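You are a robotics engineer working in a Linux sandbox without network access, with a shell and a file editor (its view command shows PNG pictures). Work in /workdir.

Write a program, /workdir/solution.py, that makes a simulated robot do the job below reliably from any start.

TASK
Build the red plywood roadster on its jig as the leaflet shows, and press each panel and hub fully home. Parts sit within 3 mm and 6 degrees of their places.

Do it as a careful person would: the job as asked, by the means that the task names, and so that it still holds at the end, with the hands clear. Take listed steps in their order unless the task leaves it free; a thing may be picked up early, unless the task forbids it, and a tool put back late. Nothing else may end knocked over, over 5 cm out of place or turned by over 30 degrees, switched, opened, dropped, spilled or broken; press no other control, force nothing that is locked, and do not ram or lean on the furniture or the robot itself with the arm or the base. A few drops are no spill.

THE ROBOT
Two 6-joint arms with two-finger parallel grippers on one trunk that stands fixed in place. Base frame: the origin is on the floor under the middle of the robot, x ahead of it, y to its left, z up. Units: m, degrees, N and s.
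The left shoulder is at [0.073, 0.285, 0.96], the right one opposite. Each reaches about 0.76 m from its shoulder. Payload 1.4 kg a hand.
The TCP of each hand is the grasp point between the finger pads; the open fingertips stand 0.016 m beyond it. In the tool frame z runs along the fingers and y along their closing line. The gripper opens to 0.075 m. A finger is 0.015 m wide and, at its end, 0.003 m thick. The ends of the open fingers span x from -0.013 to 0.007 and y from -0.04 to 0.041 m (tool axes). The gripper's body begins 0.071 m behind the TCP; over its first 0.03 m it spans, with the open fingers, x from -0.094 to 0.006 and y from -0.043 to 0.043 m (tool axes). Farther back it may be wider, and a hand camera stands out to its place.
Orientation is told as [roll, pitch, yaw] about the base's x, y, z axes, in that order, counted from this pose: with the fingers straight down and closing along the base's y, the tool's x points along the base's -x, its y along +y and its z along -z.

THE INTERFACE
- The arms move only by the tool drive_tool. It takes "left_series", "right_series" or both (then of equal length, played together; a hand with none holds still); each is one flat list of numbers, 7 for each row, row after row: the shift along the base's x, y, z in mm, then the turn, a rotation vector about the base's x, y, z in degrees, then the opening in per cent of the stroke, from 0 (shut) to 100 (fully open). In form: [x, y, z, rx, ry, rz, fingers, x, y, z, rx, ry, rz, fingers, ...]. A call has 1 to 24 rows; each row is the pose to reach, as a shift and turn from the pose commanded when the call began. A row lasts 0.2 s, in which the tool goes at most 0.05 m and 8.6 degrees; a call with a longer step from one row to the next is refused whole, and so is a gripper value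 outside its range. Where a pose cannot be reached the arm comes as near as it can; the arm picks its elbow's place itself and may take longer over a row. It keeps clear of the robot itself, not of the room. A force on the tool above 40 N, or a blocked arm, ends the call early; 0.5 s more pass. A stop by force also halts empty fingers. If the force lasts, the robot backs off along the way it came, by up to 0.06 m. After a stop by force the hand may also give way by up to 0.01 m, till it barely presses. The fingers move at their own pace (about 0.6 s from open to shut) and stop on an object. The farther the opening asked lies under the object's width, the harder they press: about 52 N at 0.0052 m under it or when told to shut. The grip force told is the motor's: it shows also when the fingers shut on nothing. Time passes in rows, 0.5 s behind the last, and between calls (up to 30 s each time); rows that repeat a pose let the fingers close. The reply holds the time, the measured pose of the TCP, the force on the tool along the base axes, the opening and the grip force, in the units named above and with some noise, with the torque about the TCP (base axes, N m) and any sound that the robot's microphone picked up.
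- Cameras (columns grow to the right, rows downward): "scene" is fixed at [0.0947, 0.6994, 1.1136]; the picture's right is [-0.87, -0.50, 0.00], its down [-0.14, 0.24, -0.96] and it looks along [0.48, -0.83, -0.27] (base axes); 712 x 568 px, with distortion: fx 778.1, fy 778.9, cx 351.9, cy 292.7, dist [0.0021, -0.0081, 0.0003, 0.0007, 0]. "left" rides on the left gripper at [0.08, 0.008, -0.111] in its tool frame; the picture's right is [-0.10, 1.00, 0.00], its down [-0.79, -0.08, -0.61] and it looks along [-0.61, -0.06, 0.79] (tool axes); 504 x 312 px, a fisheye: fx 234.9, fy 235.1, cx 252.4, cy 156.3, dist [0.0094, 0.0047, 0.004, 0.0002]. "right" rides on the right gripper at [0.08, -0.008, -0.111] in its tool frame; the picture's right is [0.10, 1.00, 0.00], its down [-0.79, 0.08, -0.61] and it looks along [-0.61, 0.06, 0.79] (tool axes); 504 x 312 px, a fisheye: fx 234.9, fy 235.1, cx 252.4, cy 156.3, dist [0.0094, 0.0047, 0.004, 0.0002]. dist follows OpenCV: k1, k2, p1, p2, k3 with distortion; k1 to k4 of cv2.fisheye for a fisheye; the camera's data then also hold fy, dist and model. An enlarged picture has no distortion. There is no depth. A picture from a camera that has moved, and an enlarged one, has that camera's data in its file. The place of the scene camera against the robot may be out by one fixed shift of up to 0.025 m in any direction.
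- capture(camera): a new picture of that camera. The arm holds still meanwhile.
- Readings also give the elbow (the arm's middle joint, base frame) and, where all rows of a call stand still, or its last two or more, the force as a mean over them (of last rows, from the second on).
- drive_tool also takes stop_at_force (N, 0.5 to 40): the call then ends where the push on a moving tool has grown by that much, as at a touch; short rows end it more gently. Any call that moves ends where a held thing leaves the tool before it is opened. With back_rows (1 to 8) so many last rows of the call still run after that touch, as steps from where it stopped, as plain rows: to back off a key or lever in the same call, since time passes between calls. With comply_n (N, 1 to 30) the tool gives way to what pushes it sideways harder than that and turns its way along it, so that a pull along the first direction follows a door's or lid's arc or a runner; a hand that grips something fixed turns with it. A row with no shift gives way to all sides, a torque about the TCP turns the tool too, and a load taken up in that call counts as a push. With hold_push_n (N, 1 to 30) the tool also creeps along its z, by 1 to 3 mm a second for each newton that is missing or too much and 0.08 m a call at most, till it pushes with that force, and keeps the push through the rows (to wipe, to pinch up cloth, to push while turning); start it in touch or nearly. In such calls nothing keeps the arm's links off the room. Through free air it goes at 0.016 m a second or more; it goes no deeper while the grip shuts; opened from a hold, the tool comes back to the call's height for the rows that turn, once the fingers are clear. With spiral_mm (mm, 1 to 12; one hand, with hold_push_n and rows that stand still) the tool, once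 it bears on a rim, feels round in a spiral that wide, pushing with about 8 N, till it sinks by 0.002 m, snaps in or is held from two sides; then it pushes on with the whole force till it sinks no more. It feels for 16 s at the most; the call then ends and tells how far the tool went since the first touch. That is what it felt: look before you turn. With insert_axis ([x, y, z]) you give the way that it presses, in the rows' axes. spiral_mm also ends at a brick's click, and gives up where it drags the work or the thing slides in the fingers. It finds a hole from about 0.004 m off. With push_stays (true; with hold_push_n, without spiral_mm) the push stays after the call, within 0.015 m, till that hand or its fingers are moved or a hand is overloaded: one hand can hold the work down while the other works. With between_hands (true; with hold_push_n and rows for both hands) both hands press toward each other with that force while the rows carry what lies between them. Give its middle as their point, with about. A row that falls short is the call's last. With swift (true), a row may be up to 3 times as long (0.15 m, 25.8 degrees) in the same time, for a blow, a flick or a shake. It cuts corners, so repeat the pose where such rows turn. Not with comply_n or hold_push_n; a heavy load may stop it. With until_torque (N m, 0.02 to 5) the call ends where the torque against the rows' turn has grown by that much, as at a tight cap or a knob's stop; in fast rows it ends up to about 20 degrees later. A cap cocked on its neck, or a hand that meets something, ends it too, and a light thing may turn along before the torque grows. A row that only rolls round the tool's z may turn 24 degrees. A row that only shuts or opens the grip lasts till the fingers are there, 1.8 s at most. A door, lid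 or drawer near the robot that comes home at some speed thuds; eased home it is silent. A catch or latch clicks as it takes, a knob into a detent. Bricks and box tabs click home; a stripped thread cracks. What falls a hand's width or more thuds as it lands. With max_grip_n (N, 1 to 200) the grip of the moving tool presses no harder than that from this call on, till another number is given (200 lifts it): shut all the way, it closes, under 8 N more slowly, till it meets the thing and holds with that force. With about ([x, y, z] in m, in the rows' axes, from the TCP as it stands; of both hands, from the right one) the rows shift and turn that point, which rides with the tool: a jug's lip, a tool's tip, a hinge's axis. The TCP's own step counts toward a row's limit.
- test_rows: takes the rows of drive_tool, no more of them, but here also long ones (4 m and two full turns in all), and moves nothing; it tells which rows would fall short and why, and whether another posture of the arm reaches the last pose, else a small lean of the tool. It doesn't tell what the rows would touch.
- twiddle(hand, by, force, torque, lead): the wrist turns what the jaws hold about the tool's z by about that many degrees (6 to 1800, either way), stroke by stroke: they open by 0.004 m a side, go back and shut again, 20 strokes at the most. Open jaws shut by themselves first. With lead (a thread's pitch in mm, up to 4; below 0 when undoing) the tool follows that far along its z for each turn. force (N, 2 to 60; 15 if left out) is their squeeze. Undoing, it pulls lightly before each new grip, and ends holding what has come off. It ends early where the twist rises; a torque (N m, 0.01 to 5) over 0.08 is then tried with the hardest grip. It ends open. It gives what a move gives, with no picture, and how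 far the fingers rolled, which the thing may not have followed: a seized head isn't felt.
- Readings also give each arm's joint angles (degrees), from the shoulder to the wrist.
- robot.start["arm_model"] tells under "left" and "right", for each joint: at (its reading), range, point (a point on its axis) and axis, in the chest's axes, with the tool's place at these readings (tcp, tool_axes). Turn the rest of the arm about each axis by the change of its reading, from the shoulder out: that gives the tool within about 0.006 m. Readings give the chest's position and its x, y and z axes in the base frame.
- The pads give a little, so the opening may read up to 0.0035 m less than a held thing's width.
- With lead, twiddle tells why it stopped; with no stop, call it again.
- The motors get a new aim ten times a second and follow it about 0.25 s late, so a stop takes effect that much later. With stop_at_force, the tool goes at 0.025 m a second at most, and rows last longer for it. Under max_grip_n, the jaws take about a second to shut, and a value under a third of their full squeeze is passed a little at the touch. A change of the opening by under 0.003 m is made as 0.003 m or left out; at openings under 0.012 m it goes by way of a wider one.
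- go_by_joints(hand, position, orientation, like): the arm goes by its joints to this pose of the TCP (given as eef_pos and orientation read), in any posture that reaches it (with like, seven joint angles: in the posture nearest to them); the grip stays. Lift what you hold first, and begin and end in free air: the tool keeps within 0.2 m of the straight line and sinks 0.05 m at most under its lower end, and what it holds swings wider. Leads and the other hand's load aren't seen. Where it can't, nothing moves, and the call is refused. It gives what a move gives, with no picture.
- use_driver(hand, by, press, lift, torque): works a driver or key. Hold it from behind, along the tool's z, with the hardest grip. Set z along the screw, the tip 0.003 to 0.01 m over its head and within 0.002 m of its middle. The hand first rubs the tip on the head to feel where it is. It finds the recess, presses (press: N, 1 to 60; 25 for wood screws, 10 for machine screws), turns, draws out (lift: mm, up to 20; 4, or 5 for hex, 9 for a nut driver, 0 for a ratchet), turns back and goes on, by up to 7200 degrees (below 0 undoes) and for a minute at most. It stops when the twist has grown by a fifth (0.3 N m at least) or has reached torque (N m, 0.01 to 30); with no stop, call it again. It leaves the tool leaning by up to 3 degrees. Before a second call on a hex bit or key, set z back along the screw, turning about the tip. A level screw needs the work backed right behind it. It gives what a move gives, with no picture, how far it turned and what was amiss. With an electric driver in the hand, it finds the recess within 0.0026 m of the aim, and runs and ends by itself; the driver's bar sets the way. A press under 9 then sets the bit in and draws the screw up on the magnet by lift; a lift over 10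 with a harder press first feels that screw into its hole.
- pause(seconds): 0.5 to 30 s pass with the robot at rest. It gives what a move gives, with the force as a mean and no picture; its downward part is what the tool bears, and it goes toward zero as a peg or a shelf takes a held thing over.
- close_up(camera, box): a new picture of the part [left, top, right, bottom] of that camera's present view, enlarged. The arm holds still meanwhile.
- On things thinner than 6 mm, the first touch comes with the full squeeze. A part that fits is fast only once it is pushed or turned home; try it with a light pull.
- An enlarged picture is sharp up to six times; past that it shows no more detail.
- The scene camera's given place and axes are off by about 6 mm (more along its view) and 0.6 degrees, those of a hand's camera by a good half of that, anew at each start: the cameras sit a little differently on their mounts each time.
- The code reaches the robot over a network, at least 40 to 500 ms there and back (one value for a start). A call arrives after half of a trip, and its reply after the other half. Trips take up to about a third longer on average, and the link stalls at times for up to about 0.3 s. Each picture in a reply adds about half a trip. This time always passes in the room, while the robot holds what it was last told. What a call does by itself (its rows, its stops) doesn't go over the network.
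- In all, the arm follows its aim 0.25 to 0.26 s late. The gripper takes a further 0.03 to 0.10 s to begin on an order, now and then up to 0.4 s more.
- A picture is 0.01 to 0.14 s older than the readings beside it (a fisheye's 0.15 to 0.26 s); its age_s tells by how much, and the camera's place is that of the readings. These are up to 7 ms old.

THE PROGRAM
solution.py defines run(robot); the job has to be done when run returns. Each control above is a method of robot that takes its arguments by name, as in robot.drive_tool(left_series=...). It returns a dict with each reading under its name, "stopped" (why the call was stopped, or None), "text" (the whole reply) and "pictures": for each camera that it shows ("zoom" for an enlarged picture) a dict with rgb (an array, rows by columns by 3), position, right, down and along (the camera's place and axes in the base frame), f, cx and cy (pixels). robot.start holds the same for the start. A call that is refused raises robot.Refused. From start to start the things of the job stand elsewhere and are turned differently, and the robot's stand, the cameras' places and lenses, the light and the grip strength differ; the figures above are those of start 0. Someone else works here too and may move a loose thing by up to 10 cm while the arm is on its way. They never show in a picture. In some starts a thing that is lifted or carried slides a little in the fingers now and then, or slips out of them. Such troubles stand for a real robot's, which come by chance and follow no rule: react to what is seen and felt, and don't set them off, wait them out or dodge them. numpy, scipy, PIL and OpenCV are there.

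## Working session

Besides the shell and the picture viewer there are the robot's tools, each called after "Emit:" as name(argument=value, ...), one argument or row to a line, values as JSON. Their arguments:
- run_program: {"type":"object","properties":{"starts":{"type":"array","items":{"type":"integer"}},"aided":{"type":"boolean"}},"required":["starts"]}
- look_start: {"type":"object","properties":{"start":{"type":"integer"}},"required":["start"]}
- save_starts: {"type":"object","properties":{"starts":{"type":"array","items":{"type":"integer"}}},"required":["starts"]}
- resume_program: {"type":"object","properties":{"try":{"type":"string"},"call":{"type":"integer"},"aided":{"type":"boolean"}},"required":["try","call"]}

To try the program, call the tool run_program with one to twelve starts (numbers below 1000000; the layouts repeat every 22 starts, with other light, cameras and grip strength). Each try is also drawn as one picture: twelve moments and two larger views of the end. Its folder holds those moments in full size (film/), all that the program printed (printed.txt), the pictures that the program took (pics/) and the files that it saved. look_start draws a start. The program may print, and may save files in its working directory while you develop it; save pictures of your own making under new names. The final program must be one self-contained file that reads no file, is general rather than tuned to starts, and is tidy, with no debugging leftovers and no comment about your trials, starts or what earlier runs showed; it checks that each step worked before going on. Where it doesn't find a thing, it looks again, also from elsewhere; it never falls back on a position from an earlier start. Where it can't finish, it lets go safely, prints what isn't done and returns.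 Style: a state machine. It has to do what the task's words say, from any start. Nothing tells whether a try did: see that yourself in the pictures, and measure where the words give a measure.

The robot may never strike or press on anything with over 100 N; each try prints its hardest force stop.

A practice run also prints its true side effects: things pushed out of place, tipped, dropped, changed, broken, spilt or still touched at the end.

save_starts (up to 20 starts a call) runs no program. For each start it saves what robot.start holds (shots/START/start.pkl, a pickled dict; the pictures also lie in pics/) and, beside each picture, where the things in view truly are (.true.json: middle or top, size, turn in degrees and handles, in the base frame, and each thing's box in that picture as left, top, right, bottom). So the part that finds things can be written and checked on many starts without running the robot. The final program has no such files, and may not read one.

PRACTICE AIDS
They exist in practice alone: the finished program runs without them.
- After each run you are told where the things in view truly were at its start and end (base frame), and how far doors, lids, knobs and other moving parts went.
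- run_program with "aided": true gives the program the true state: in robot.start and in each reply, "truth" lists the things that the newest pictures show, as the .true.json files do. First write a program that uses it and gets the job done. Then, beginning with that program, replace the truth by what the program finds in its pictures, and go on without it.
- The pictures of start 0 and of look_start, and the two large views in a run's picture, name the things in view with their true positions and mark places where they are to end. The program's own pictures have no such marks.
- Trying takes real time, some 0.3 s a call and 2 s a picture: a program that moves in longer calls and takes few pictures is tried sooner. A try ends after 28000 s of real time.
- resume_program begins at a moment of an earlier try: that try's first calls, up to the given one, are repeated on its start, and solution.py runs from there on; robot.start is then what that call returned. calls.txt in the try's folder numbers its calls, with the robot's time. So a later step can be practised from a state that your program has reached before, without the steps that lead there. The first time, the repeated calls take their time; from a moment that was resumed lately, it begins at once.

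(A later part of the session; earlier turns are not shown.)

```bash
cd /workdir; cat src/90_job*
```

```text
# --------------------------------------------------------------------------------------------------------------- job

HOVER, LIFT, SHOVE, PATIENCE = 4.0, 45.0, 18.0, 7
PUSHES = (14, 20, 26, 32, 39, 46)


class Job(Cell):
    """The state machine. Each state is a method that returns the name of the next one."""

    def __init__(self, robot):
        super().__init__(robot)
        self.state, self.places, self.built = "survey", leaflet(), {}
        self.car = self.stubs = self.place = self.part = self.route = self.home = self.stumble = None
        self.setbacks, self.shuffles, self.pressers, self.shoved, self.guessed = 0, 0, [], [], set()

    def run(self):
        while self.state:
            self.step()

    def step(self):
        try:
            self.state = getattr(self, self.state)()
        except (Trouble, ValueError, cv2.error) as trouble:
            print(f"Setback in {self.state}: {trouble}")
            self.setbacks += 1
            self.stumble = self.state
            if self.route:
                self.arm.handicap += 7 if self.arm.load and not self.arm.empty else 2
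            endings = {"give_up": "finish", "finish": "report"}
            self.state = endings.get(self.state, "recover" if self.setbacks <= PATIENCE else "give_up")

    # What is known of the part in hand

    @property
    def arm(self):
        return self.route[0].arm

    @property
    def way(self):
        return self.car.pose[:3, :3] @ self.place.way

    def seat(self, height):
        """The part's pose at a height before its home."""
        return self.car.pose @ shift(-self.place.way * height) @ self.home

    def misfit(self):
        """How the part lies against its home, in the car's axes."""
        return difference(inverse(self.car.pose) @ self.part.pose, self.home)

    def height(self):
        return -self.misfit()[:3] @ self.place.way

    def choose_home(self, pose):
        self.home = min(self.place.poses, key=lambda home: norm(difference(self.car.pose @ home, pose)))

    def engaged(self):
        """Whether the part has found its slots or its stub."""
        misfit = self.misfit()
        return (self.height() < self.place.entry - (3 if self.place.level else 1.5)
                and norm(square_to(self.place.way, misfit[:3])) < 4 and norm(misfit[3:]) < 20)

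    def in_the_way(self):
        """The rack or stand that leaves no room to bring a wheel to its stub, if it may be pushed any farther."""
        ghosts = [Body("ghost", SHAPES[self.place.kind], self.car.pose @ shift(offset) @ self.place.poses[0])
                  for offset in (0 * Z, -self.place.way * (self.place.entry + HOVER + 2))]
        return next((holder for holder in self.found.values() if self.place.kind == "wheel" and holder.name != "jig"
                     and self.shoved.count(holder) < 2 and clearance(ghosts, [holder]) < 5), None)

    def stages(self):
        """Offsets from home: where the part is let go, where it is lined up, and where it arrives over the car."""
        before = -self.way * (self.place.entry + HOVER)
        return [-self.way * self.place.loose, before, before + (60 * Z - 6 * self.way if self.place.level else 35 * Z)]

    def source(self, pose, way=-Z, push=None):
        return Site([pose], [0 * way, -20 * way, -LIFT * way], self.obstacles(self.part), push=push)

    def target(self, spare=0):
        """The part's place on the car, with so many mm of reach to spare."""
        stages = self.stages() + [self.stages()[-1] + spare * X] * (spare > 0)
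        return Site(self.car.pose @ np.array(self.place.poses), stages, self.obstacles(self.part), 3,
                    None if self.place.kind == "wheel" else self.way, self.place.level)

    # Looking

    def watch(self, arm, bodies, points, wide=False):
        """Looks at some bodies from a hand and from aside. Tells whether the last of them was seen."""
        views = [arm.view()] if wide else []
        views += [self.rig.overseer.view(points), arm.view(points)]
        seen = [self.follow(views, body) for body in bodies][-1]
        if seen and bodies[-1].name == "hub" and self.state in ("spin", "pick", "carry"):
            self.find_spin(bodies[-1], views)
        return seen

    def unsettle(self, amount):
        """Allows for the part having slid in the fingers, by about so many mm."""
        self.world.shake(self.part, self.part.carrier.pose @ shift(PINCH), (amount, 0.1, amount),
                         amount * np.array([0.7, 2.3, 0.7]))

    def observe(self, wide=False):
        """Looks at the part and the car."""
        arm, part = self.arm, self.part
        self.world.blur(arm.play, 0.8, 0.3)
        self.world.blur(self.car, 0.1, (0.15, 0.15, 0.6 if self.place.level else 0.15))
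        if part.carrier is arm.tool:
            self.unsettle(1 if wide else 0.3)
        points = np.vstack([part.probes, apply(self.seat(0), part.shape.probes)])
        return self.watch(arm, [self.car, part], widened(points, max(26 - part.shape.radius, 0)), wide)

    def has_gone(self, wheel):
        """Whether the cameras show for sure that a wheel has left its stub."""
        self.world.blur(wheel, (0.5, 3, 0.5), (2, 12, 2))
        views = self.close_views(widened(wheel.probes, 8))
        fits = [self.recognise([view], wheel) for view in views]
        note("  wheel there", verdict(fits), sum(fit.support for fit in fits))
        return verdict(fits) < 0.25 and sum(fit.support for fit in fits) > 60 and not any(fit.good for fit in fits)

    # Handling

    def take(self, hold, way, landmarks, pose):
        """Brings the open fingers along a way to the part, whose pose a function tells, and shuts them on it."""
        part, arm, grasp, stray = self.part, hold.arm, hold.grasp, self.part.carrier is self.world.table
        way, planned = square_to((pose() @ grasp.approach)[:3, 1], way), pose()

        def goal(back):
            if norm(difference(pose(), planned)[3:]) > 18:
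                raise Trouble(f"the {part.name} is turned otherwise than was thought")
            return shift(-way * back) @ pose() @ grasp.approach

        arm.grip(grasp.opening)
        self.travel(arm, arm.joints_for(goal(LIFT)))
        if not self.watch(arm, [*landmarks, part], part.probes, True):
            raise Trouble(f"the {part.name} is not where it was")
        arm.way_out = [-20 * way, (20 - LIFT) * way]
        arm.move(goal(20))
        arm.servo(goal(20), spread((4, max(grasp.opening - grasp.width, 6) / 4, 4), (2, 3, 2), arm.tool.pose))
        arm.move(goal(7 if stray else 3), speed=30)
        self.watch(arm, [*landmarks, part], widened(apply(goal(0), [PINCH]), 32))
        if stray:
            arm.servo(goal(6.5), spread((1.3, 0.8, 1.5), (1.5, 2, 1.5), arm.tool.pose))
            arm.move(goal(1), speed=20)
        arm.servo(goal(0), spread((1.3, 1.0, 1.1), (1.5, 2, 1.5), arm.tool.pose))
        arm.grip(0)
        note("== width", arm.width, grasp.width, difference(arm.tool.pose, goal(0)))
        if abs(arm.width + 0.8 - grasp.width) > 3:
            raise Trouble(f"the fingers missed the {part.name}")
        local = inverse(arm.tool.pose) @ part.pose @ grasp.approach @ inverse(grasp.pose)
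        local = twist(np.r_[0, 0, 0, np.degrees(np.cross(local[:3, :3] @ grasp.pose[:3, 1], Y))], PINCH) @ local
        local = shift(0, -apply(local, grasp.pose[:3, 3])[1], 0) @ local
        self.world.put(part, arm.tool, arm.tool.pose @ local)
        self.unsettle(1)

    def release(self, arm):
        """Opens the fingers no wider than there is room for, and takes them away."""
        grasp = next((hold.grasp for hold in self.route or [] if hold.arm is arm), None)
        if grasp and arm.way_out:
            arm.grip(max(arm.opening, min(grasp.width + 6, grasp.opening)))
        arm.leave()

    def line_up(self):
        """Brings the part just before its first gate."""
        place = self.place
        tolerance = spread((0.8, 1.2, 0.8) if place.level else (1, 1, 3), (1.2, 0.9, 0.7 + place.level))
        for _ in range(3):
            if not self.observe():
                raise Trouble(f"the {place.name} is out of sight")
            if self.arm.servo(self.seat(place.entry + HOVER - place.level), tolerance, self.part, 5) == 0:
                break

    def bear(self, poses, force):
        """Takes the part through some poses under a light push."""
        smooth = self.place.level and jerkiness(self.arm.linkage.effect(self.part.middle), self.way) < 0.3
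        aims = self.arm.bearing(poses, force, self.part, smooth)
        self.arm.send(aims[1:] + aims[-1:] * 2)

    def advance(self, height, force):
        self.bear(line(self.part.pose, self.seat(height), 15), force * self.way)

    def sweep(self, reach, drag, force):
        """Slides the part over its seat and on by a reach, under a push and against a drag. Tells how short it fell."""
        reach, middle = self.car.pose[:3, :3] @ reach, self.seat(self.height())
        end = shift(reach) @ middle
        poses = line(self.part.pose, middle, 8) if norm(difference(middle, self.part.pose)) > 1 else []
        self.bear([self.part.pose] + poses + line(middle, end, 5), force * self.way + drag * unit(reach))
        return (end - self.part.pose)[:3, 3] @ unit(reach)

    def pass_gate(self, gate, axis):
        level = self.place.level
        if self.height() > gate + 10:
            self.arm.move(self.seat(gate + 4), self.part, 30)
        self.advance(min(self.height(), gate) - 4, 0.01)
        drag = 0.5
        for attempt in range(9):
            if not self.observe() and level:
                raise Trouble(f"the {self.place.name} is out of sight")
            note("  gate", gate, self.misfit().round(1), self.arm.force)
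            if self.height() < gate - 2:
                return
            if level and (abs(self.misfit()[2]) > 1.4 or attempt == 5):
                self.arm.move(self.seat(gate + HOVER - 1), self.part, 30)
                self.line_up()
                self.advance(gate - 4, 0.01)
                drag = 0.5
                continue
            if level and self.height() < gate - (0.6, 0, 2)[attempt % 3]:
                lift = -np.sign(self.misfit()[2]) * (-1) ** (attempt in (3, 7))
                self.arm.send(self.arm.bearing([self.arm.tool.pose] * 4, 5 * self.way + (2 + attempt % 3) * lift * Z))
                self.arm.relax()
                note("  chamfer", lift, self.misfit().round(1), self.arm.force)
                continue
            astray = np.abs(self.misfit()[:2])
            if not level and astray.max() > 0.7:
                axis = (X, Y)[astray.argmax()]
            sense = -np.sign(self.misfit()[:3] @ axis)
            short = self.sweep(sense * (1.0 + 0.3 * attempt) * axis, drag, 2 - 0.5 * level)
            note("  swept", sense, drag, self.misfit().round(1), self.arm.force)
            self.advance(self.height() - 2, 2 if level else 2.5 + 0.5 * attempt * (astray.max() < 0.7))
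            drag = np.clip(drag + 0.2 * short, 0, 3)
        raise Trouble(f"the {self.place.name} does not go in")

    def back_out(self):
        """Draws a wheel or a hub off its stub, and sees that it is off, lest the car be lifted with it."""
        for _ in range(3):
            if self.height() < self.place.entry + 2:
                self.arm.move(self.seat(self.place.entry + 2 * HOVER), self.part, 25)
                self.observe()
        self.arm.way_out = [LIFT * Z]

    def put_down(self, arm):
        """Lays what an arm holds on a free spot of the table, as flat as the grasp allows."""
        part, obstacles = arm.load[0], self.obstacles()[1:]
        normal = (part.local @ part.shape.slabs[0].pose)[:3, 2]
        leans = [turn(angle * axis) @ DOWN for angle in (0, 25, -25, 45, -45) for axis in (X, Y)]
        leans.sort(key=lambda lean: -abs(lean[2, :3] @ normal))
        for lean, x, y in itertools.product(leans, (340, 400, 460, 520), (300, 400, 200, 480, 100)):
            tool = shift(x, y * arm.side, 0) @ turn(heading((x - SHOULDER[0], arm.side * (y - SHOULDER[1]))) * Z) @ lean
            bodies = arm.ghost.at(tool, arm.width + 8) + [Body(part.name, part.shape, part.local, arm.ghost.tool)]
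            lowest = [body.probes[:, 2].min() for body in bodies]
            tool[2, 3] = TABLE_HEIGHT + 1.5 - min(lowest)
            arm.ghost.at(tool, arm.width)
            if (lowest[-1] < min(lowest) + 6 and clearance(bodies, obstacles, 25) >= 25
                    and slack(arm.joints_for(np.array([tool, shift(LIFT * Z) @ tool]))).min() > 5):
                self.travel(arm, arm.joints_for(shift(LIFT * Z) @ tool))
                arm.move(tool, speed=30)
                self.world.put(part, self.world.table, part.pose, 5, 10)
                arm.grip(arm.width + 8)
                arm.withdraw(-LIFT * tool[:3, 2], 30)
                return
        raise Trouble(f"there is no room to put the {part.name} down")

    # The states

    def survey(self):
        self.look_round()
        if self.missing():
            raise Trouble("not found: " + ", ".join(self.missing()))
        if self.car is None:
            self.car, = self.world.carried(self.found["jig"])
            self.stubs = self.world.add(Body("stubs", None, carrier=self.car))
        return "choose"

    def choose(self):
        """Chooses the next place, the part for it and the way to bring it there. A stray part comes first."""
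        place = next((place for place in self.places if place not in self.built), None)
        if place is None:
            return "finish"
        if place is not self.place:
            self.place, self.setbacks, self.shuffles = place, 0, 0
            for arm in self.rig.arms:
                arm.handicap = 0
        if self.in_the_way():
            return "make_room"
        loose, racked = ([part for holder in holders for part in self.world.carried(holder) if part.name == place.kind]
                         for holders in ([self.world.table], self.found.values()))
        options, spare = [], (10 if self.shuffles else 25) * (place.kind == "hub")
        for self.part in loose or racked:
            route = best_route(self.rig, self.part, self.source(self.part.pose), self.target(spare))
            options.append((route_cost(route), self.part, route))
        cost, self.part, self.route = min(options, key=lambda option: option[0])
        if self.route is None:
            raise Trouble(f"the {place.name} is out of reach")
        note("==", place.name, round(cost, 1), [hold.arm.name for hold in self.route])
        self.rig.snapped, self.pressers, grasp = False, [], self.route[0].grasp
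        return "spin" if place.kind == "hub" and grasp.approach is not grasp.pose else "pick"

    def make_room(self):
        """Pushes a rack or stand a little away from the car, with the shut fingers."""
        holder, self.part, self.route = self.in_the_way(), None, None
        self.shoved.append(holder)
        choices = list(shoves(holder, -self.way, apply(self.car.pose, self.place.poses[0][:3, 3])))
        site = Site([holder.pose], [0 * Z, 20 * Z, LIFT * Z], self.obstacles(), 0)
        holds = [hold for arm in self.rig.arms for hold in site.holds(arm, choices, 1)]
        if not holds:
            raise Trouble(f"the {holder.name} is in the way and out of reach")
        hold = min(holds, key=lambda hold: hold.cost)
        arm, tool = hold.arm, hold.grasp.pose
        note("== shove", holder.name, arm.name, hold.cost)
        self.rest(self.rig.other(arm))
        arm.grip(0)
        self.travel(arm, arm.joints_for(shift(LIFT * Z) @ holder.pose @ tool))
        self.watch(arm, [self.car, holder], widened(apply(holder.pose @ tool, [PINCH]), 60), True)
        arm.way_out = [LIFT * Z]
        for height in (20, 0):
            goal = shift(height * Z) @ holder.pose @ tool
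            arm.move(goal, speed=30)
            arm.servo(goal, spread(2.5, 4), tries=3)
        arm.move(shift(-(SHOVE + 7) * self.way) @ goal, speed=20)
        arm.withdraw(4 * self.way, 20)
        arm.leave()
        holder.pose = shift(-SHOVE * self.way) @ holder.pose
        self.world.blur(holder, (6, 6, 0), (0, 0, 6))
        self.watch(arm, [self.car, holder], holder.probes, True)
        return "choose"

    def shuffle(self):
        """Counts the moves that only serve to get another grasp, lest they go on for ever."""
        self.shuffles += 1
        if self.shuffles % 6 == 0:
            raise Trouble(f"no grasp on the {self.part.name} will do")

    def spin(self):
        """Turns a hub in its pocket, so that the arm will reach the car with a grasp across its level diameter."""
        self.shuffle()
        part, rack, grasp = self.part, self.part.carrier, self.route[0].grasp
        spun = part.local @ grasp.approach @ inverse(grasp.pose)
        start, end = self.source(part.pose), self.source(rack.pose @ spun)
        holds = [hold for arm in self.rig.arms for hold in end.holds(arm, PASSING["hub"], 1, start)]
        if not holds:
            raise Trouble("the hub is out of reach")
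        self.route = [min(holds, key=lambda hold: hold.cost)]
        arm = self.arm
        self.rest(self.rig.other(arm))
        self.take(self.route[0], -Z, [rack], lambda: part.pose)
        arm.move(shift(2 * Z) @ rack.pose @ spun, part, 45)
        self.world.put(part, rack, rack.pose @ spun, 0.7, (1, 5, 1))
        self.release(arm)
        self.watch(arm, [rack, part], part.probes)
        note("spun", difference(spun, part.usual), difference(part.local, spun))
        part.usual = part.local
        return "choose"

    def pick(self):
        holder = self.part.carrier
        self.rest(self.rig.other(self.arm))
        self.arm.synchronise()
        self.take(self.route[0], -Z, [holder] if holder in self.found.values() else [], lambda: self.part.pose)
        if holder in self.found.values():
            self.world.blur(holder, (5, 5, 0), (0, 0, 2))
        if self.part.name == "hub":
            self.world.blur(self.part, 0.5, (1, 6, 1))
        self.arm.way_out = [20 * Z, (LIFT - 20) * Z]
        self.arm.leave()
        return "carry"

    def carry(self):
        """Sees how the part has come to lie in the fingers, and plans the rest of its way from that."""
        arm, part, planned = self.arm, self.part, self.route[0].grasp
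        if not self.watch(arm, [part], part.probes):
            raise Trouble(f"the {part.name} is out of sight")
        grasp = Grasp(inverse(part.local), planned.width, (planned.opening - planned.width) / 2, 0, fit=planned.fit)
        note("held off plan by", difference(grasp.pose, planned.pose))
        target = self.target()
        route = best_route(self.rig, part, None, target, Hold(arm, grasp, None, 0))
        slip = difference(grasp.pose @ shift(PINCH), planned.pose @ shift(PINCH))
        in_reach = len(self.route) > 2 or np.isfinite(target.costs(arm, [grasp]).min())
        if norm(slip[:3]) < 2.5 and norm(slip[3:]) < 8 and in_reach and len(self.route) > 1:
            route = min(route, self.route, key=lambda way: route_cost(way) + 2 * (way is self.route))
        if route is None:
            raise Trouble(f"the {part.name} cannot be brought to its place as it is held")
        note([hold.arm.name for hold in route], route_cost(route))
        self.route = route
        return "offer" if len(route) == 2 else "hand_over"

    def hand_over(self):
        self.shuffle()
        given, taken = self.route[:2]
        giver, part = given.arm, self.part
        self.rest(taken.arm)
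        self.travel(giver, giver.joints_for(taken.pose, part))
        self.unsettle(1)
        self.watch(giver, [part], part.probes)
        self.take(taken, (part.pose @ taken.grasp.pose)[:3, 2], [], lambda: part.pose)
        self.route, taken.arm.way_out = self.route[1:], []
        giver.way_out = [-BACK_OFF * giver.tool.pose[:3, 2]]
        giver.grip(given.grasp.opening)
        giver.leave()
        self.rest(giver)
        return "carry"

    def offer(self):
        arm, place, part = self.arm, self.place, self.part
        self.choose_home(self.route[-1].pose)
        self.rest(self.rig.other(arm))
        self.travel(arm, arm.joints_for(shift(self.stages()[-1]) @ self.seat(0), part))
        self.observe(True)
        if place.behind and self.has_gone(self.built[place.behind]):
            self.put_down(arm)
            self.place, self.part, self.route = place.behind, self.built.pop(place.behind), None
            return "search"
        arm.way_out = [LIFT * Z]
        arm.move(self.seat(place.entry + HOVER + 1), part)
        self.line_up()
        return "insert"

    def insert(self):
        arm, place = self.arm, self.place
        arm.way_out = [-self.way * (place.entry + HOVER), LIFT * Z]
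        for gate, axis in place.gates:
            if self.height() > gate - 2:
                self.pass_gate(gate, axis)
        if place.level and self.height() > 2:
            arm.move(self.seat(2), self.part, 20)
        self.advance(self.height() - 3 if place.level else 0, 1.5 if place.kind == "wheel" else 2.5)
        self.observe()
        note("  gate end", self.misfit().round(1), arm.force)
        central = abs(apply(self.route[0].grasp.pose, PINCH)[0]) < 45
        return "press" if central and place.kind != "wheel" else "let_go"

    def press(self):
        """Pushes harder and harder, till the part snaps home."""
        arm, push = self.arm, self.car.pose[:3, :3] @ self.place.push
        self.pressers.append(arm)
        for force in PUSHES[:len(self.pressers) + 3]:
            light, hard = (arm.bearing([arm.tool.pose], amount * push)[0] for amount in (2, force))
            if self.rig.snapped or not arm.can_aim([hard]):
                break
            try:
                arm.send([*np.linspace(light, hard, 4), hard, hard, hard, *np.linspace(hard, light, 4)[1:], light])
            except Trouble:
                if arm.empty:
                    break
            note("== push", force, self.rig.snapped, self.misfit().round(1), arm.width)
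        self.world.loosen(self.car, *CAR_PLAY, 0.5)
        return "square_up" if self.rig.snapped and self.place is self.places[-1] else "let_go"

    def square_up(self):
        """Sets the car straight again in the play of its jig, by the last hub."""
        car, part = self.car, self.part
        self.arm.relax()
        for _ in range(4):
            self.observe()
            askew = difference(car.usual, car.local)
            note("askew", askew)
            if abs(askew[5]) < 0.6:
                break
            middle = car.carrier.pose @ car.usual
            self.bear(line(part.pose, moved(part.pose, difference(middle @ self.home, self.seat(0))), 6),
                      0.7 * np.sign(askew[5]) * np.cross(Z, unit(self.home[:3, 3])))
            self.arm.relax()
            self.world.loosen(car, *CAR_PLAY, 0.5)
        return "let_go"

    def let_go(self):
        arm, part, place = self.arm, self.part, self.place
        if not arm.empty:
            arm.relax()
            if not (self.observe() and self.engaged() or self.rig.snapped):
                raise Trouble(f"the {place.name} is not in its place")
        if place.kind != "hub":
            arm.way_out = [LIFT * Z]
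        self.world.put(part, self.stubs if place.level else self.car,
                       self.seat(0 if self.rig.snapped else max(self.height(), 1)), 0.1, 0.1)
        self.release(arm)
        return "check"

    def check(self):
        """Sees whether the part is home, has to be pressed again, is the wrong way round or has got lost."""
        part, place = self.part, self.place
        self.world.loosen(self.car, *CAR_PLAY, 0.85)
        if not self.rig.snapped:
            self.world.blur(part, (1, 2, 1) if place.level else 1.5, 5 if place.level else 2)
        seen = self.observe(True)
        note("== final", place.name, seen, self.rig.snapped, self.misfit().round(1))
        if not self.rig.snapped and not (seen and self.engaged()):
            return "search"
        if self.rig.snapped or place.kind == "wheel" and self.height() < 3:
            self.built[place], part.pose = part, self.seat(0)
            return "choose"
        if len(self.pressers) > 2 and part in self.guessed:
            self.guessed.remove(part)
            self.world.put(part, self.world.table, reversed_pose(part, part.pose), 0.5, 0.5)
            return "choose"
        if len(self.pressers) > 4:
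            print(f"The {place.name} does not snap home.")
            return "give_up"
        return "regrasp"

    def regrasp(self):
        """Takes a part that is in its place but not home anew, with a grasp that is chosen for pushing."""
        place = self.place
        way = self.way if place.kind == "hub" else -Z
        site = self.source(self.seat(self.height()), way, None if place.kind == "wheel" else self.way)
        choices = GRASPS[place.kind] + PRESSING.get(place.kind, [])
        holds = [hold for arm in self.rig.arms for hold in site.holds(arm, choices, 1)]
        if not holds:
            raise Trouble(f"the {place.name} is out of reach")
        self.route = [min(holds, key=lambda hold: hold.cost + 2 * self.pressers.count(hold.arm))]
        note("== again", self.arm.name, self.route[0].cost)
        self.rest(self.rig.other(self.arm))
        self.take(self.route[0], way, [self.car], lambda: self.seat(self.height()))
        self.observe()
        return "insert"

    def recover(self):
        """Gets the hands clear after a setback, and goes on from where the part is now."""
        part, lost = self.part, False
        for arm in self.rig.arms:
            if arm.load and (arm.empty or self.rig.snapped):
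                lost = not self.rig.snapped
                self.world.put(part, self.world.table if lost else self.stubs if self.place.level else self.car,
                               part.pose if lost else self.seat(0))
        if self.stumble in ("insert", "press", "let_go") and self.place.level and self.arm.load:
            self.back_out()
        for arm in sorted(self.rig.arms, key=lambda arm: len(arm.load)):
            arm.leave() if arm.load else self.release(arm)
        if self.car is None or part is None or self.missing():
            return "survey"
        if part.carrier.name == "tool":
            if self.stumble == "carry":
                self.rest(self.arm)
            if self.stumble != "carry" or self.setbacks % 3:
                self.unsettle(2)
                self.route = self.route[:1]
                return "carry"
            self.put_down(self.arm)
        return "check" if part.carrier in (self.car, self.stubs) else "search"

    def search(self):
        """Finds a part that has slipped, fallen or been moved, alone or with its rack."""
        part, holder, last = self.part, self.part.carrier, self.part.pose
        for arm in self.rig.arms:
            arm.grip(0)
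            if not arm.empty and self.route and arm is self.arm:
                self.world.put(part, arm.tool, arm.tool.pose @ inverse(self.route[0].grasp.pose))
                self.unsettle(3)
                return "carry"
        views = [self.look_out(arm, OUTLOOKS[0]) for arm in self.rig.arms]
        if not self.confirm(part, [last], self.close_views(widened(part.probes, 15))):
            self.world.put(part, self.world.table, shift(0, 0, -1000))
            if "rack" in holder.name and not any(self.follow([view], holder) for view in views):
                self.world.put(part, holder, last)
                self.mislay(holder)
                self.part = None
                return "survey"
            if not self.seek(part, last):
                part.pose, self.setbacks = last, self.setbacks + PATIENCE // 2
                raise Trouble(f"the {part.name} is nowhere to be seen")
            if part.name in REVERSIBLE:
                self.guessed.add(part)
        self.choose_home(part.pose)
        if self.engaged():
            self.world.put(part, self.stubs if self.place.level else self.car, part.pose, 1, 2)
            return "regrasp"
        if part.carrier in (self.car, self.stubs):
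            self.world.put(part, self.world.table, part.pose, 1, 2)
        return "choose"

    def give_up(self):
        for arm in self.rig.arms:
            arm.leave()
            if arm.load and not arm.empty:
                self.put_down(arm)
        return "finish"

    def finish(self):
        for arm in self.rig.arms:
            self.rest(arm)
        return "report"

    def report(self):
        undone = [place.name for place in self.places if place not in self.built]
        print("Not done: " + ", ".join(undone) if undone else "The roadster is built.")


def run(robot):
    Job(robot).run()
```

```bash
cd /workdir; cat src/60_arm* 
```

```text
# --------------------------------------------------------------------------------------------------------------- arm

STROKE, ROW_SHIFT, ROW_TURN, ROWS = 75.0, 48.0, 8.3, 24
STIFFNESS = np.radians([80, 80, 80, 10, 10, 10]) * 1000
PULSE_GAIN = np.array([0.9, 1.0, 1.0, 0.7, 0.7, 0.7])
PULSE_NOISE = np.array([0.08, 0.14, 0.14, 0.11, 0.11, 0.11])
PLAY, PINCH = (1.2, 0.25), np.array([1.0, 0.0, 11.0])
SMOOTH = np.array([True, False, False, True, True, True])
LEVEL_SCALE = whitening(spread((0.5, 1.5, 0.7), (2.5, 1.0, 2.5)))


class Trouble(Exception):
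    """A step did not work out."""


def burden(joints):
    """A factor on each joint's friction: the shoulder's grows as the arm leans out."""
    return 1 + np.eye(6)[1] * (0.63 * np.sin(np.radians(np.maximum(joints, -20))) - 0.45)


def jerkiness(rates, way):
    """The share of a level move that is left to the shoulder and the elbow, which move in jerks."""
    effects, move = LEVEL_SCALE @ rates[:, SMOOTH], unit(LEVEL_SCALE @ np.r_[way, 0, 0, 0])
    return 1 - move @ effects @ np.linalg.pinv(effects) @ move


def camera_pose(picture):
    down = unit(np.asarray(picture["down"], float))
    return frame(unit(np.cross(down, picture["along"])), down, np.asarray(picture["position"]) * 1000)


class Eye:
    """A camera."""

    def __init__(self, rig, name, camera):
        self.rig, self.name, self.camera = rig, name, camera
        self.lens = View(rig.robot.start["pictures"][name], camera)

    def picture(self, points):
        """A new picture: the whole of it, or enlarged round some points."""
        if points is None:
            return self.rig.call("capture", camera=self.name)["pictures"][self.name]
        size, shape = self.lens.size, np.array([1, 0.8 if self.name == "scene" else 1])
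        pixels = np.clip(self.lens.project(points), 0, size)
        half = shape * np.clip((np.ptp(pixels, axis=0) / shape).max() / 2 + 10, size[0] / 12, size[0] / 3.8)
        middle = np.clip((pixels.min(0) + pixels.max(0)) / 2, half, size - half)
        box = np.round(np.r_[middle - half, middle + half]).astype(int).tolist()
        return self.rig.call("close_up", camera=self.name, box=box)["pictures"]["zoom"]

    def view(self, points=None):
        return View(self.picture(points), self.camera)


class Hand:
    """The solid parts of a gripper and its camera, riding on a frame."""

    def __init__(self, tool, side):
        self.tool = tool
        self.fingers = [Body(name, SHAPES[name], carrier=tool) for name in ("finger", "thumb")]
        self.bodies = self.fingers + [Body("palm", SHAPES["palm"], carrier=tool),
                                      Body("mount", SHAPES["mount"], shift(0, 8 * side, 0), tool)]

    def spread(self, opening):
        for finger, sign in zip(self.fingers, (1, -1)):
            finger.local = shift(0, sign * opening / 2, 0)

    def at(self, pose, opening):
        self.tool.pose = pose
        self.spread(opening)
        return self.bodies


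class Arm(Eye):
    """One arm, steered joint by joint. A joint stays behind its aim by a lag, and starts only beyond a threshold."""

    def __init__(self, rig, name):
        self.world, self.name, self.side, start = rig.world, name, SIDES[name], rig.robot.start
        self.joints = self.aim = np.delete(start[name + "_joint angles"], 2)
        self.stand = self.world.add(Body("stand", None))
        self.world.shake(self.stand, shift(SHOULDER * (1, self.side, 1)), (5, 3, 2), 0.5)
        self.linkage = self.world.add(Linkage(self.side, self.stand, self.joints, self.read_pose(start)),
                                      (1.0, 1.0, 1.0), (1.6, 1.6, 1.6))
        self.play = self.world.add(Body("play", None, carrier=self.linkage), *PLAY)
        seat = shift(1, 0, -0.3) @ turn((0.35 * self.side, 0.78, 0))
        self.tool = self.world.add(Body("tool", None, seat, self.play), 0.6, 0.2)
        self.mount = inverse(self.linkage.reading) @ camera_pose(start["pictures"][name])
        super().__init__(rig, name, self.world.add(Body("camera", None, inverse(seat) @ self.mount, self.tool), 3, 0.4))
        self.jaws = self.world.add(Body("jaws", None, carrier=self.tool))
        self.hand, self.ghost = Hand(self.jaws, self.side), Hand(Body("ghost", None), self.side)
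        self.limbs = [Body(name, SHAPES[name]) for name in ("upper arm", "forearm", "wrist")]
        for body in self.hand.bodies + self.limbs:
            self.world.add(body)
        self.lags = np.array([[0.4, 1.5, 0.8, 1.3, 1.0, 0.85], [0.4, 2.2, 1.25, 1.3, 1.0, 0.85]])
        self.thresholds = self.lags + 0.1
        self.opening, self.in_step, self.way_out, self.handicap = STROKE, False, [], 0
        self.read(start)

    def read_pose(self, reply):
        pose = shift(np.asarray(reply[self.name + "_eef_pos"]) * 1000)
        pose[:3, :3] = Rotation.from_euler("xyz", reply[self.name + "_orientation"], degrees=True).as_matrix()
        return pose @ DOWN

    def read(self, reply):
        joints = np.delete(reply[self.name + "_joint angles"], 2)
        travel = norm(joints - self.joints)
        if travel > 0.15:
            self.world.loosen(self.play, *PLAY, 0.95 * np.exp(-travel / 30))
        self.joints = joints
        self.linkage.read(joints, self.read_pose(reply))
        self.force = np.asarray(reply.get(self.name + "_mean force", reply[self.name + "_force"]), float)
        self.width = reply[self.name + "_grip_width"] * 1000
        self.hand.spread(self.width)
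        for limb, pose in zip(self.limbs, links(self.side, joints + self.linkage.offsets)[1:]):
            limb.local = pose

    @property
    def load(self):
        return [body for body in self.world.carried(self.tool) if body.shape is not None]

    @property
    def empty(self):
        return self.width < 2

    @property
    def solids(self):
        return self.hand.bodies + self.limbs + self.load

    def joints_for(self, pose, body=None):
        """The joints that bring the tool, or a body that it carries, to a pose."""
        end = inverse(self.stand.pose) @ pose @ inverse((body or self.tool).pose) @ self.linkage.pose
        return backward(self.side, end) - self.linkage.offsets

    def tool_at(self, joints):
        return self.stand.pose @ self.linkage.at(joints) @ self.play.local @ self.tool.local

    def phantom(self, joints, opening, load):
        """The solid parts of the arm and a load, as they would be at some joints."""
        bones = links(self.side, joints + self.linkage.offsets)[1:]
        return (self.ghost.at(self.tool_at(joints), opening)
                + [Body(limb.name, limb.shape, pose) for limb, pose in zip(self.limbs, bones)]
                + [Body(body.name, body.shape, body.local, self.ghost.tool) for body in load])

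    def leaning(self, joints, senses):
        """The aim that keeps joints moving each in its sense, or at rest where the sense is 0."""
        return joints + burden(joints) * (self.lags[0] * (senses + 1) + self.lags[1] * (senses - 1)) / 2

    def rows(self, aims):
        """The series for some aims, with turns that run on past half a circle."""
        origin, rows = forward(self.side, self.aim), [np.zeros(7)]
        for aim in aims:
            step = difference(forward(self.side, aim), origin)
            step[3:] = min(step[3:], step[3:] - 360 * unit(step[3:]), key=lambda way: norm(way - rows[-1][3:6]))
            rows.append(np.r_[step, 100 * self.opening / STROKE])
        return {self.name + "_series": np.ravel(rows[1:]).tolist()}

    def send(self, aims):
        """Plays aims, one a row, with more rows between those that lie far apart."""
        if not self.in_step:
            self.synchronise()
        dense = []
        for start, end in zip([self.aim] + list(aims), aims):
            step = difference(forward(self.side, end), forward(self.side, start))
            count = int(1.1 * max(norm(step[:3]) / ROW_SHIFT, norm(step[3:]) / ROW_TURN)) + 1
            dense += list(np.linspace(start, end, count + 1)[1:])
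        for first in range(0, len(dense), ROWS):
            batch = dense[first:first + ROWS]
            reply = self.rig.call("drive_tool", **self.rows(batch))
            self.aim = batch[-1]
            if reply["stopped"] or "out of reach" in reply["text"]:
                for arm in self.rig.arms:
                    arm.aim, arm.in_step = arm.joints, False
                raise Trouble(f"the {self.name} arm stopped: {reply['stopped'] or reply['text'].splitlines()[0]}")
        for arm in self.rig.arms:
            if arm.load and arm.empty:
                raise Trouble(f"the {arm.load[0].name} has slipped out of the fingers")

    def can_aim(self, aims):
        """Whether the robot would accept some aims, which it does not where they lie in its own body."""
        if not self.in_step:
            self.synchronise()
        rows = self.rows(aims[::-1 - len(aims) // ROWS][::-1])
        return "every row is in reach" in self.rig.call("test_rows", **rows)["text"]

    def synchronise(self):
        """Makes the aim known again, at the start and after a call that was cut short."""
        pose = forward(self.side, self.joints)
        angles = Rotation.from_matrix((pose @ DOWN)[:3, :3]).as_euler("xyz", degrees=True)
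        self.aim = self.joints
        self.rig.call("go_by_joints", hand=self.name, position=(pose[:3, 3] / 1000).tolist(),
                      orientation=angles.tolist(), like=np.insert(self.joints, 2, 0).tolist())
        self.in_step = True

    def grip(self, opening):
        self.opening = float(np.clip(opening, 0, STROKE))
        self.send([self.aim] * 4)

    def glide(self, path):
        """Follows a path of joints, one a row, leading each joint by its lag."""
        path = np.vstack([self.joints, path])
        moving = np.ptp(path, axis=0) > 0.25
        path = np.where(moving, path, self.joints)
        senses = np.clip(np.diff(path, axis=0) / 0.02, -1, 1)
        aims = [self.leaning(path[0], 0.8 * senses[0])] + list(self.leaning(path[1:], senses))
        self.send(aims + [aims[-1]] * 3 + [self.leaning(path[-1], 0)] * 2)
        learnt = np.flatnonzero((np.abs(senses[-1]) == 1) & (np.ptp(path, axis=0) > 1))
        rows = (senses[-1, learnt] < 0).astype(int)
        missing = ((path[-1] - self.joints) * senses[-1])[learnt]
        self.lags[rows, learnt] = np.clip(self.lags[rows, learnt] + 0.3 * np.clip(missing, -0.6, 0.6), 0, 3.2)

    def path(self, poses, body):
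        """The joints that take the tool, or a body that it carries, through some poses."""
        path = self.joints_for(np.array([(body or self.tool).pose, *poses]), body)
        if slack(path[1:]).min() < -3:
            raise Trouble(f"the {self.name} arm cannot reach that far")
        return path[1:] - path[0] + self.joints

    def move(self, goal, body=None, speed=60):
        """Takes the tool, or a body that it carries, along a straight line to a pose."""
        self.glide(self.path(line((body or self.tool).pose, goal, speed), body))

    def withdraw(self, offset, speed=60):
        """Shifts the tool by an offset, or by as much of it as is within reach."""
        poses = line(self.tool.pose, shift(offset) @ self.tool.pose, speed)
        poses = list(itertools.takewhile(lambda pose: slack(self.joints_for(pose)) > -2, poses))
        if poses:
            self.glide(self.path(poses, None))

    def leave(self):
        """Goes back into free air by the way that was noted on coming."""
        while self.way_out:
            offset = self.way_out.pop(0)
            self.withdraw(offset, 25 + norm(offset))

    def bearing(self, poses, force, body=None, smooth=False):
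        """The aims that follow poses while the fingertips push with a force. To be smooth, the shoulder and the elbow
        stay at rest, and the other joints keep to the poses as well as they can."""
        steps, rates = self.path(poses, body) - self.joints, self.linkage.effect(apply(self.tool.pose, PINCH))
        onward = np.linalg.solve(rates, np.r_[unit(force), 0, 0, 0])
        if smooth:
            effects = LEVEL_SCALE @ self.linkage.effect((body or self.tool).pose[:3, 3])
            instead = np.linalg.pinv(effects * SMOOTH) @ effects
            steps, onward = steps @ instead.T, instead @ onward
        senses = np.clip((np.diff(np.vstack([steps[:1], steps]), axis=0) + 0.2 * onward) / 0.01, -1, 1)
        return list(self.leaning(self.joints + steps, senses) + np.degrees(force @ rates[:3]) / STIFFNESS)

    def relax(self):
        """Takes the load off the joints where they stand."""
        for _ in range(2):
            self.send(np.linspace(self.aim, self.leaning(self.joints, 0), 3)[[1, 2, 2]])

    def nudge(self, steps):
        """Moves some joints a little, by a short pulse beyond their thresholds."""
        start, senses, columns = self.joints, np.sign(steps), np.arange(6)
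        rows, rest = (senses < 0).astype(int), self.leaning(start + steps, 0)
        thresholds = self.thresholds[rows, columns]
        pulse = np.where(senses, start + senses * burden(start) * thresholds + steps / PULSE_GAIN, rest)
        self.send([pulse, pulse, rest, rest])
        missing = (start + steps - self.joints) * senses
        missing += 0.08 * (np.abs(self.joints - start) < 0.05) * np.abs(senses)
        self.thresholds[rows, columns] = np.clip(thresholds + 0.5 * missing, 0, self.lags.max(0) + 1)

    def servo(self, goal, tolerance, body=None, tries=8):
        """Nudges as few joints as will do till a pose is met within a tolerance, which is given as a covariance.
        Tells how many nudges it made."""
        body, scale = body or self.tool, whitening(tolerance)
        for attempt in range(tries + 1):
            error = scale @ difference(goal, body.pose)
            if norm(error) < 1 or attempt == tries:
                return attempt
            effects, options = scale @ self.linkage.effect(body.pose[:3, 3]), []
            for chosen in map(np.array, itertools.product((False, True), repeat=6)):
                if chosen.any():
                    matrix, steps = effects[:, chosen], np.zeros(6)
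                    steps[chosen] = np.linalg.solve(matrix.T @ matrix + 0.02 * np.eye(chosen.sum()), matrix.T @ error)
                    noise = np.sum((matrix * (PULSE_NOISE + 0.1 * np.abs(steps))[chosen]) ** 2)
                    options.append((norm(error - effects @ steps) ** 2 + 0.25 * np.log1p(2 * noise), steps))
            steps = min(options, key=lambda option: option[0])[1]
            if np.abs(steps).max() > 1.5:
                self.glide(np.linspace(self.joints, self.joints + steps, 2 + int(np.abs(steps).max() / 2))[1:])
            else:
                self.nudge(steps)

    def view(self, points=None):
        picture = self.picture(points)
        self.world.loosen(self.play, *PLAY, 0.99)
        self.linkage.read(self.joints, camera_pose(picture) @ inverse(self.mount))
        return View(picture, self.camera)


class Rig:
    """The robot with its two arms."""

    def __init__(self, robot, world):
        self.robot, self.world, self.snapped = robot, world, False
        self.arms = [Arm(self, name) for name in SIDES]
        camera = Body("camera", None, camera_pose(robot.start["pictures"]["scene"]))
        self.overseer = Eye(self, "scene", world.add(camera, 14, 0.6))

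    def other(self, arm):
        return self.arms[arm is self.arms[0]]

    def call(self, control, **arguments):
        try:
            reply = getattr(self.robot, control)(**arguments)
        except self.robot.Refused as refusal:
            raise Trouble(f"{control} was refused: {refusal}") from None
        self.snapped |= "snap" in reply["text"]
        if "time" in reply:
            for arm in self.arms:
                arm.read(reply)
        return reply
```

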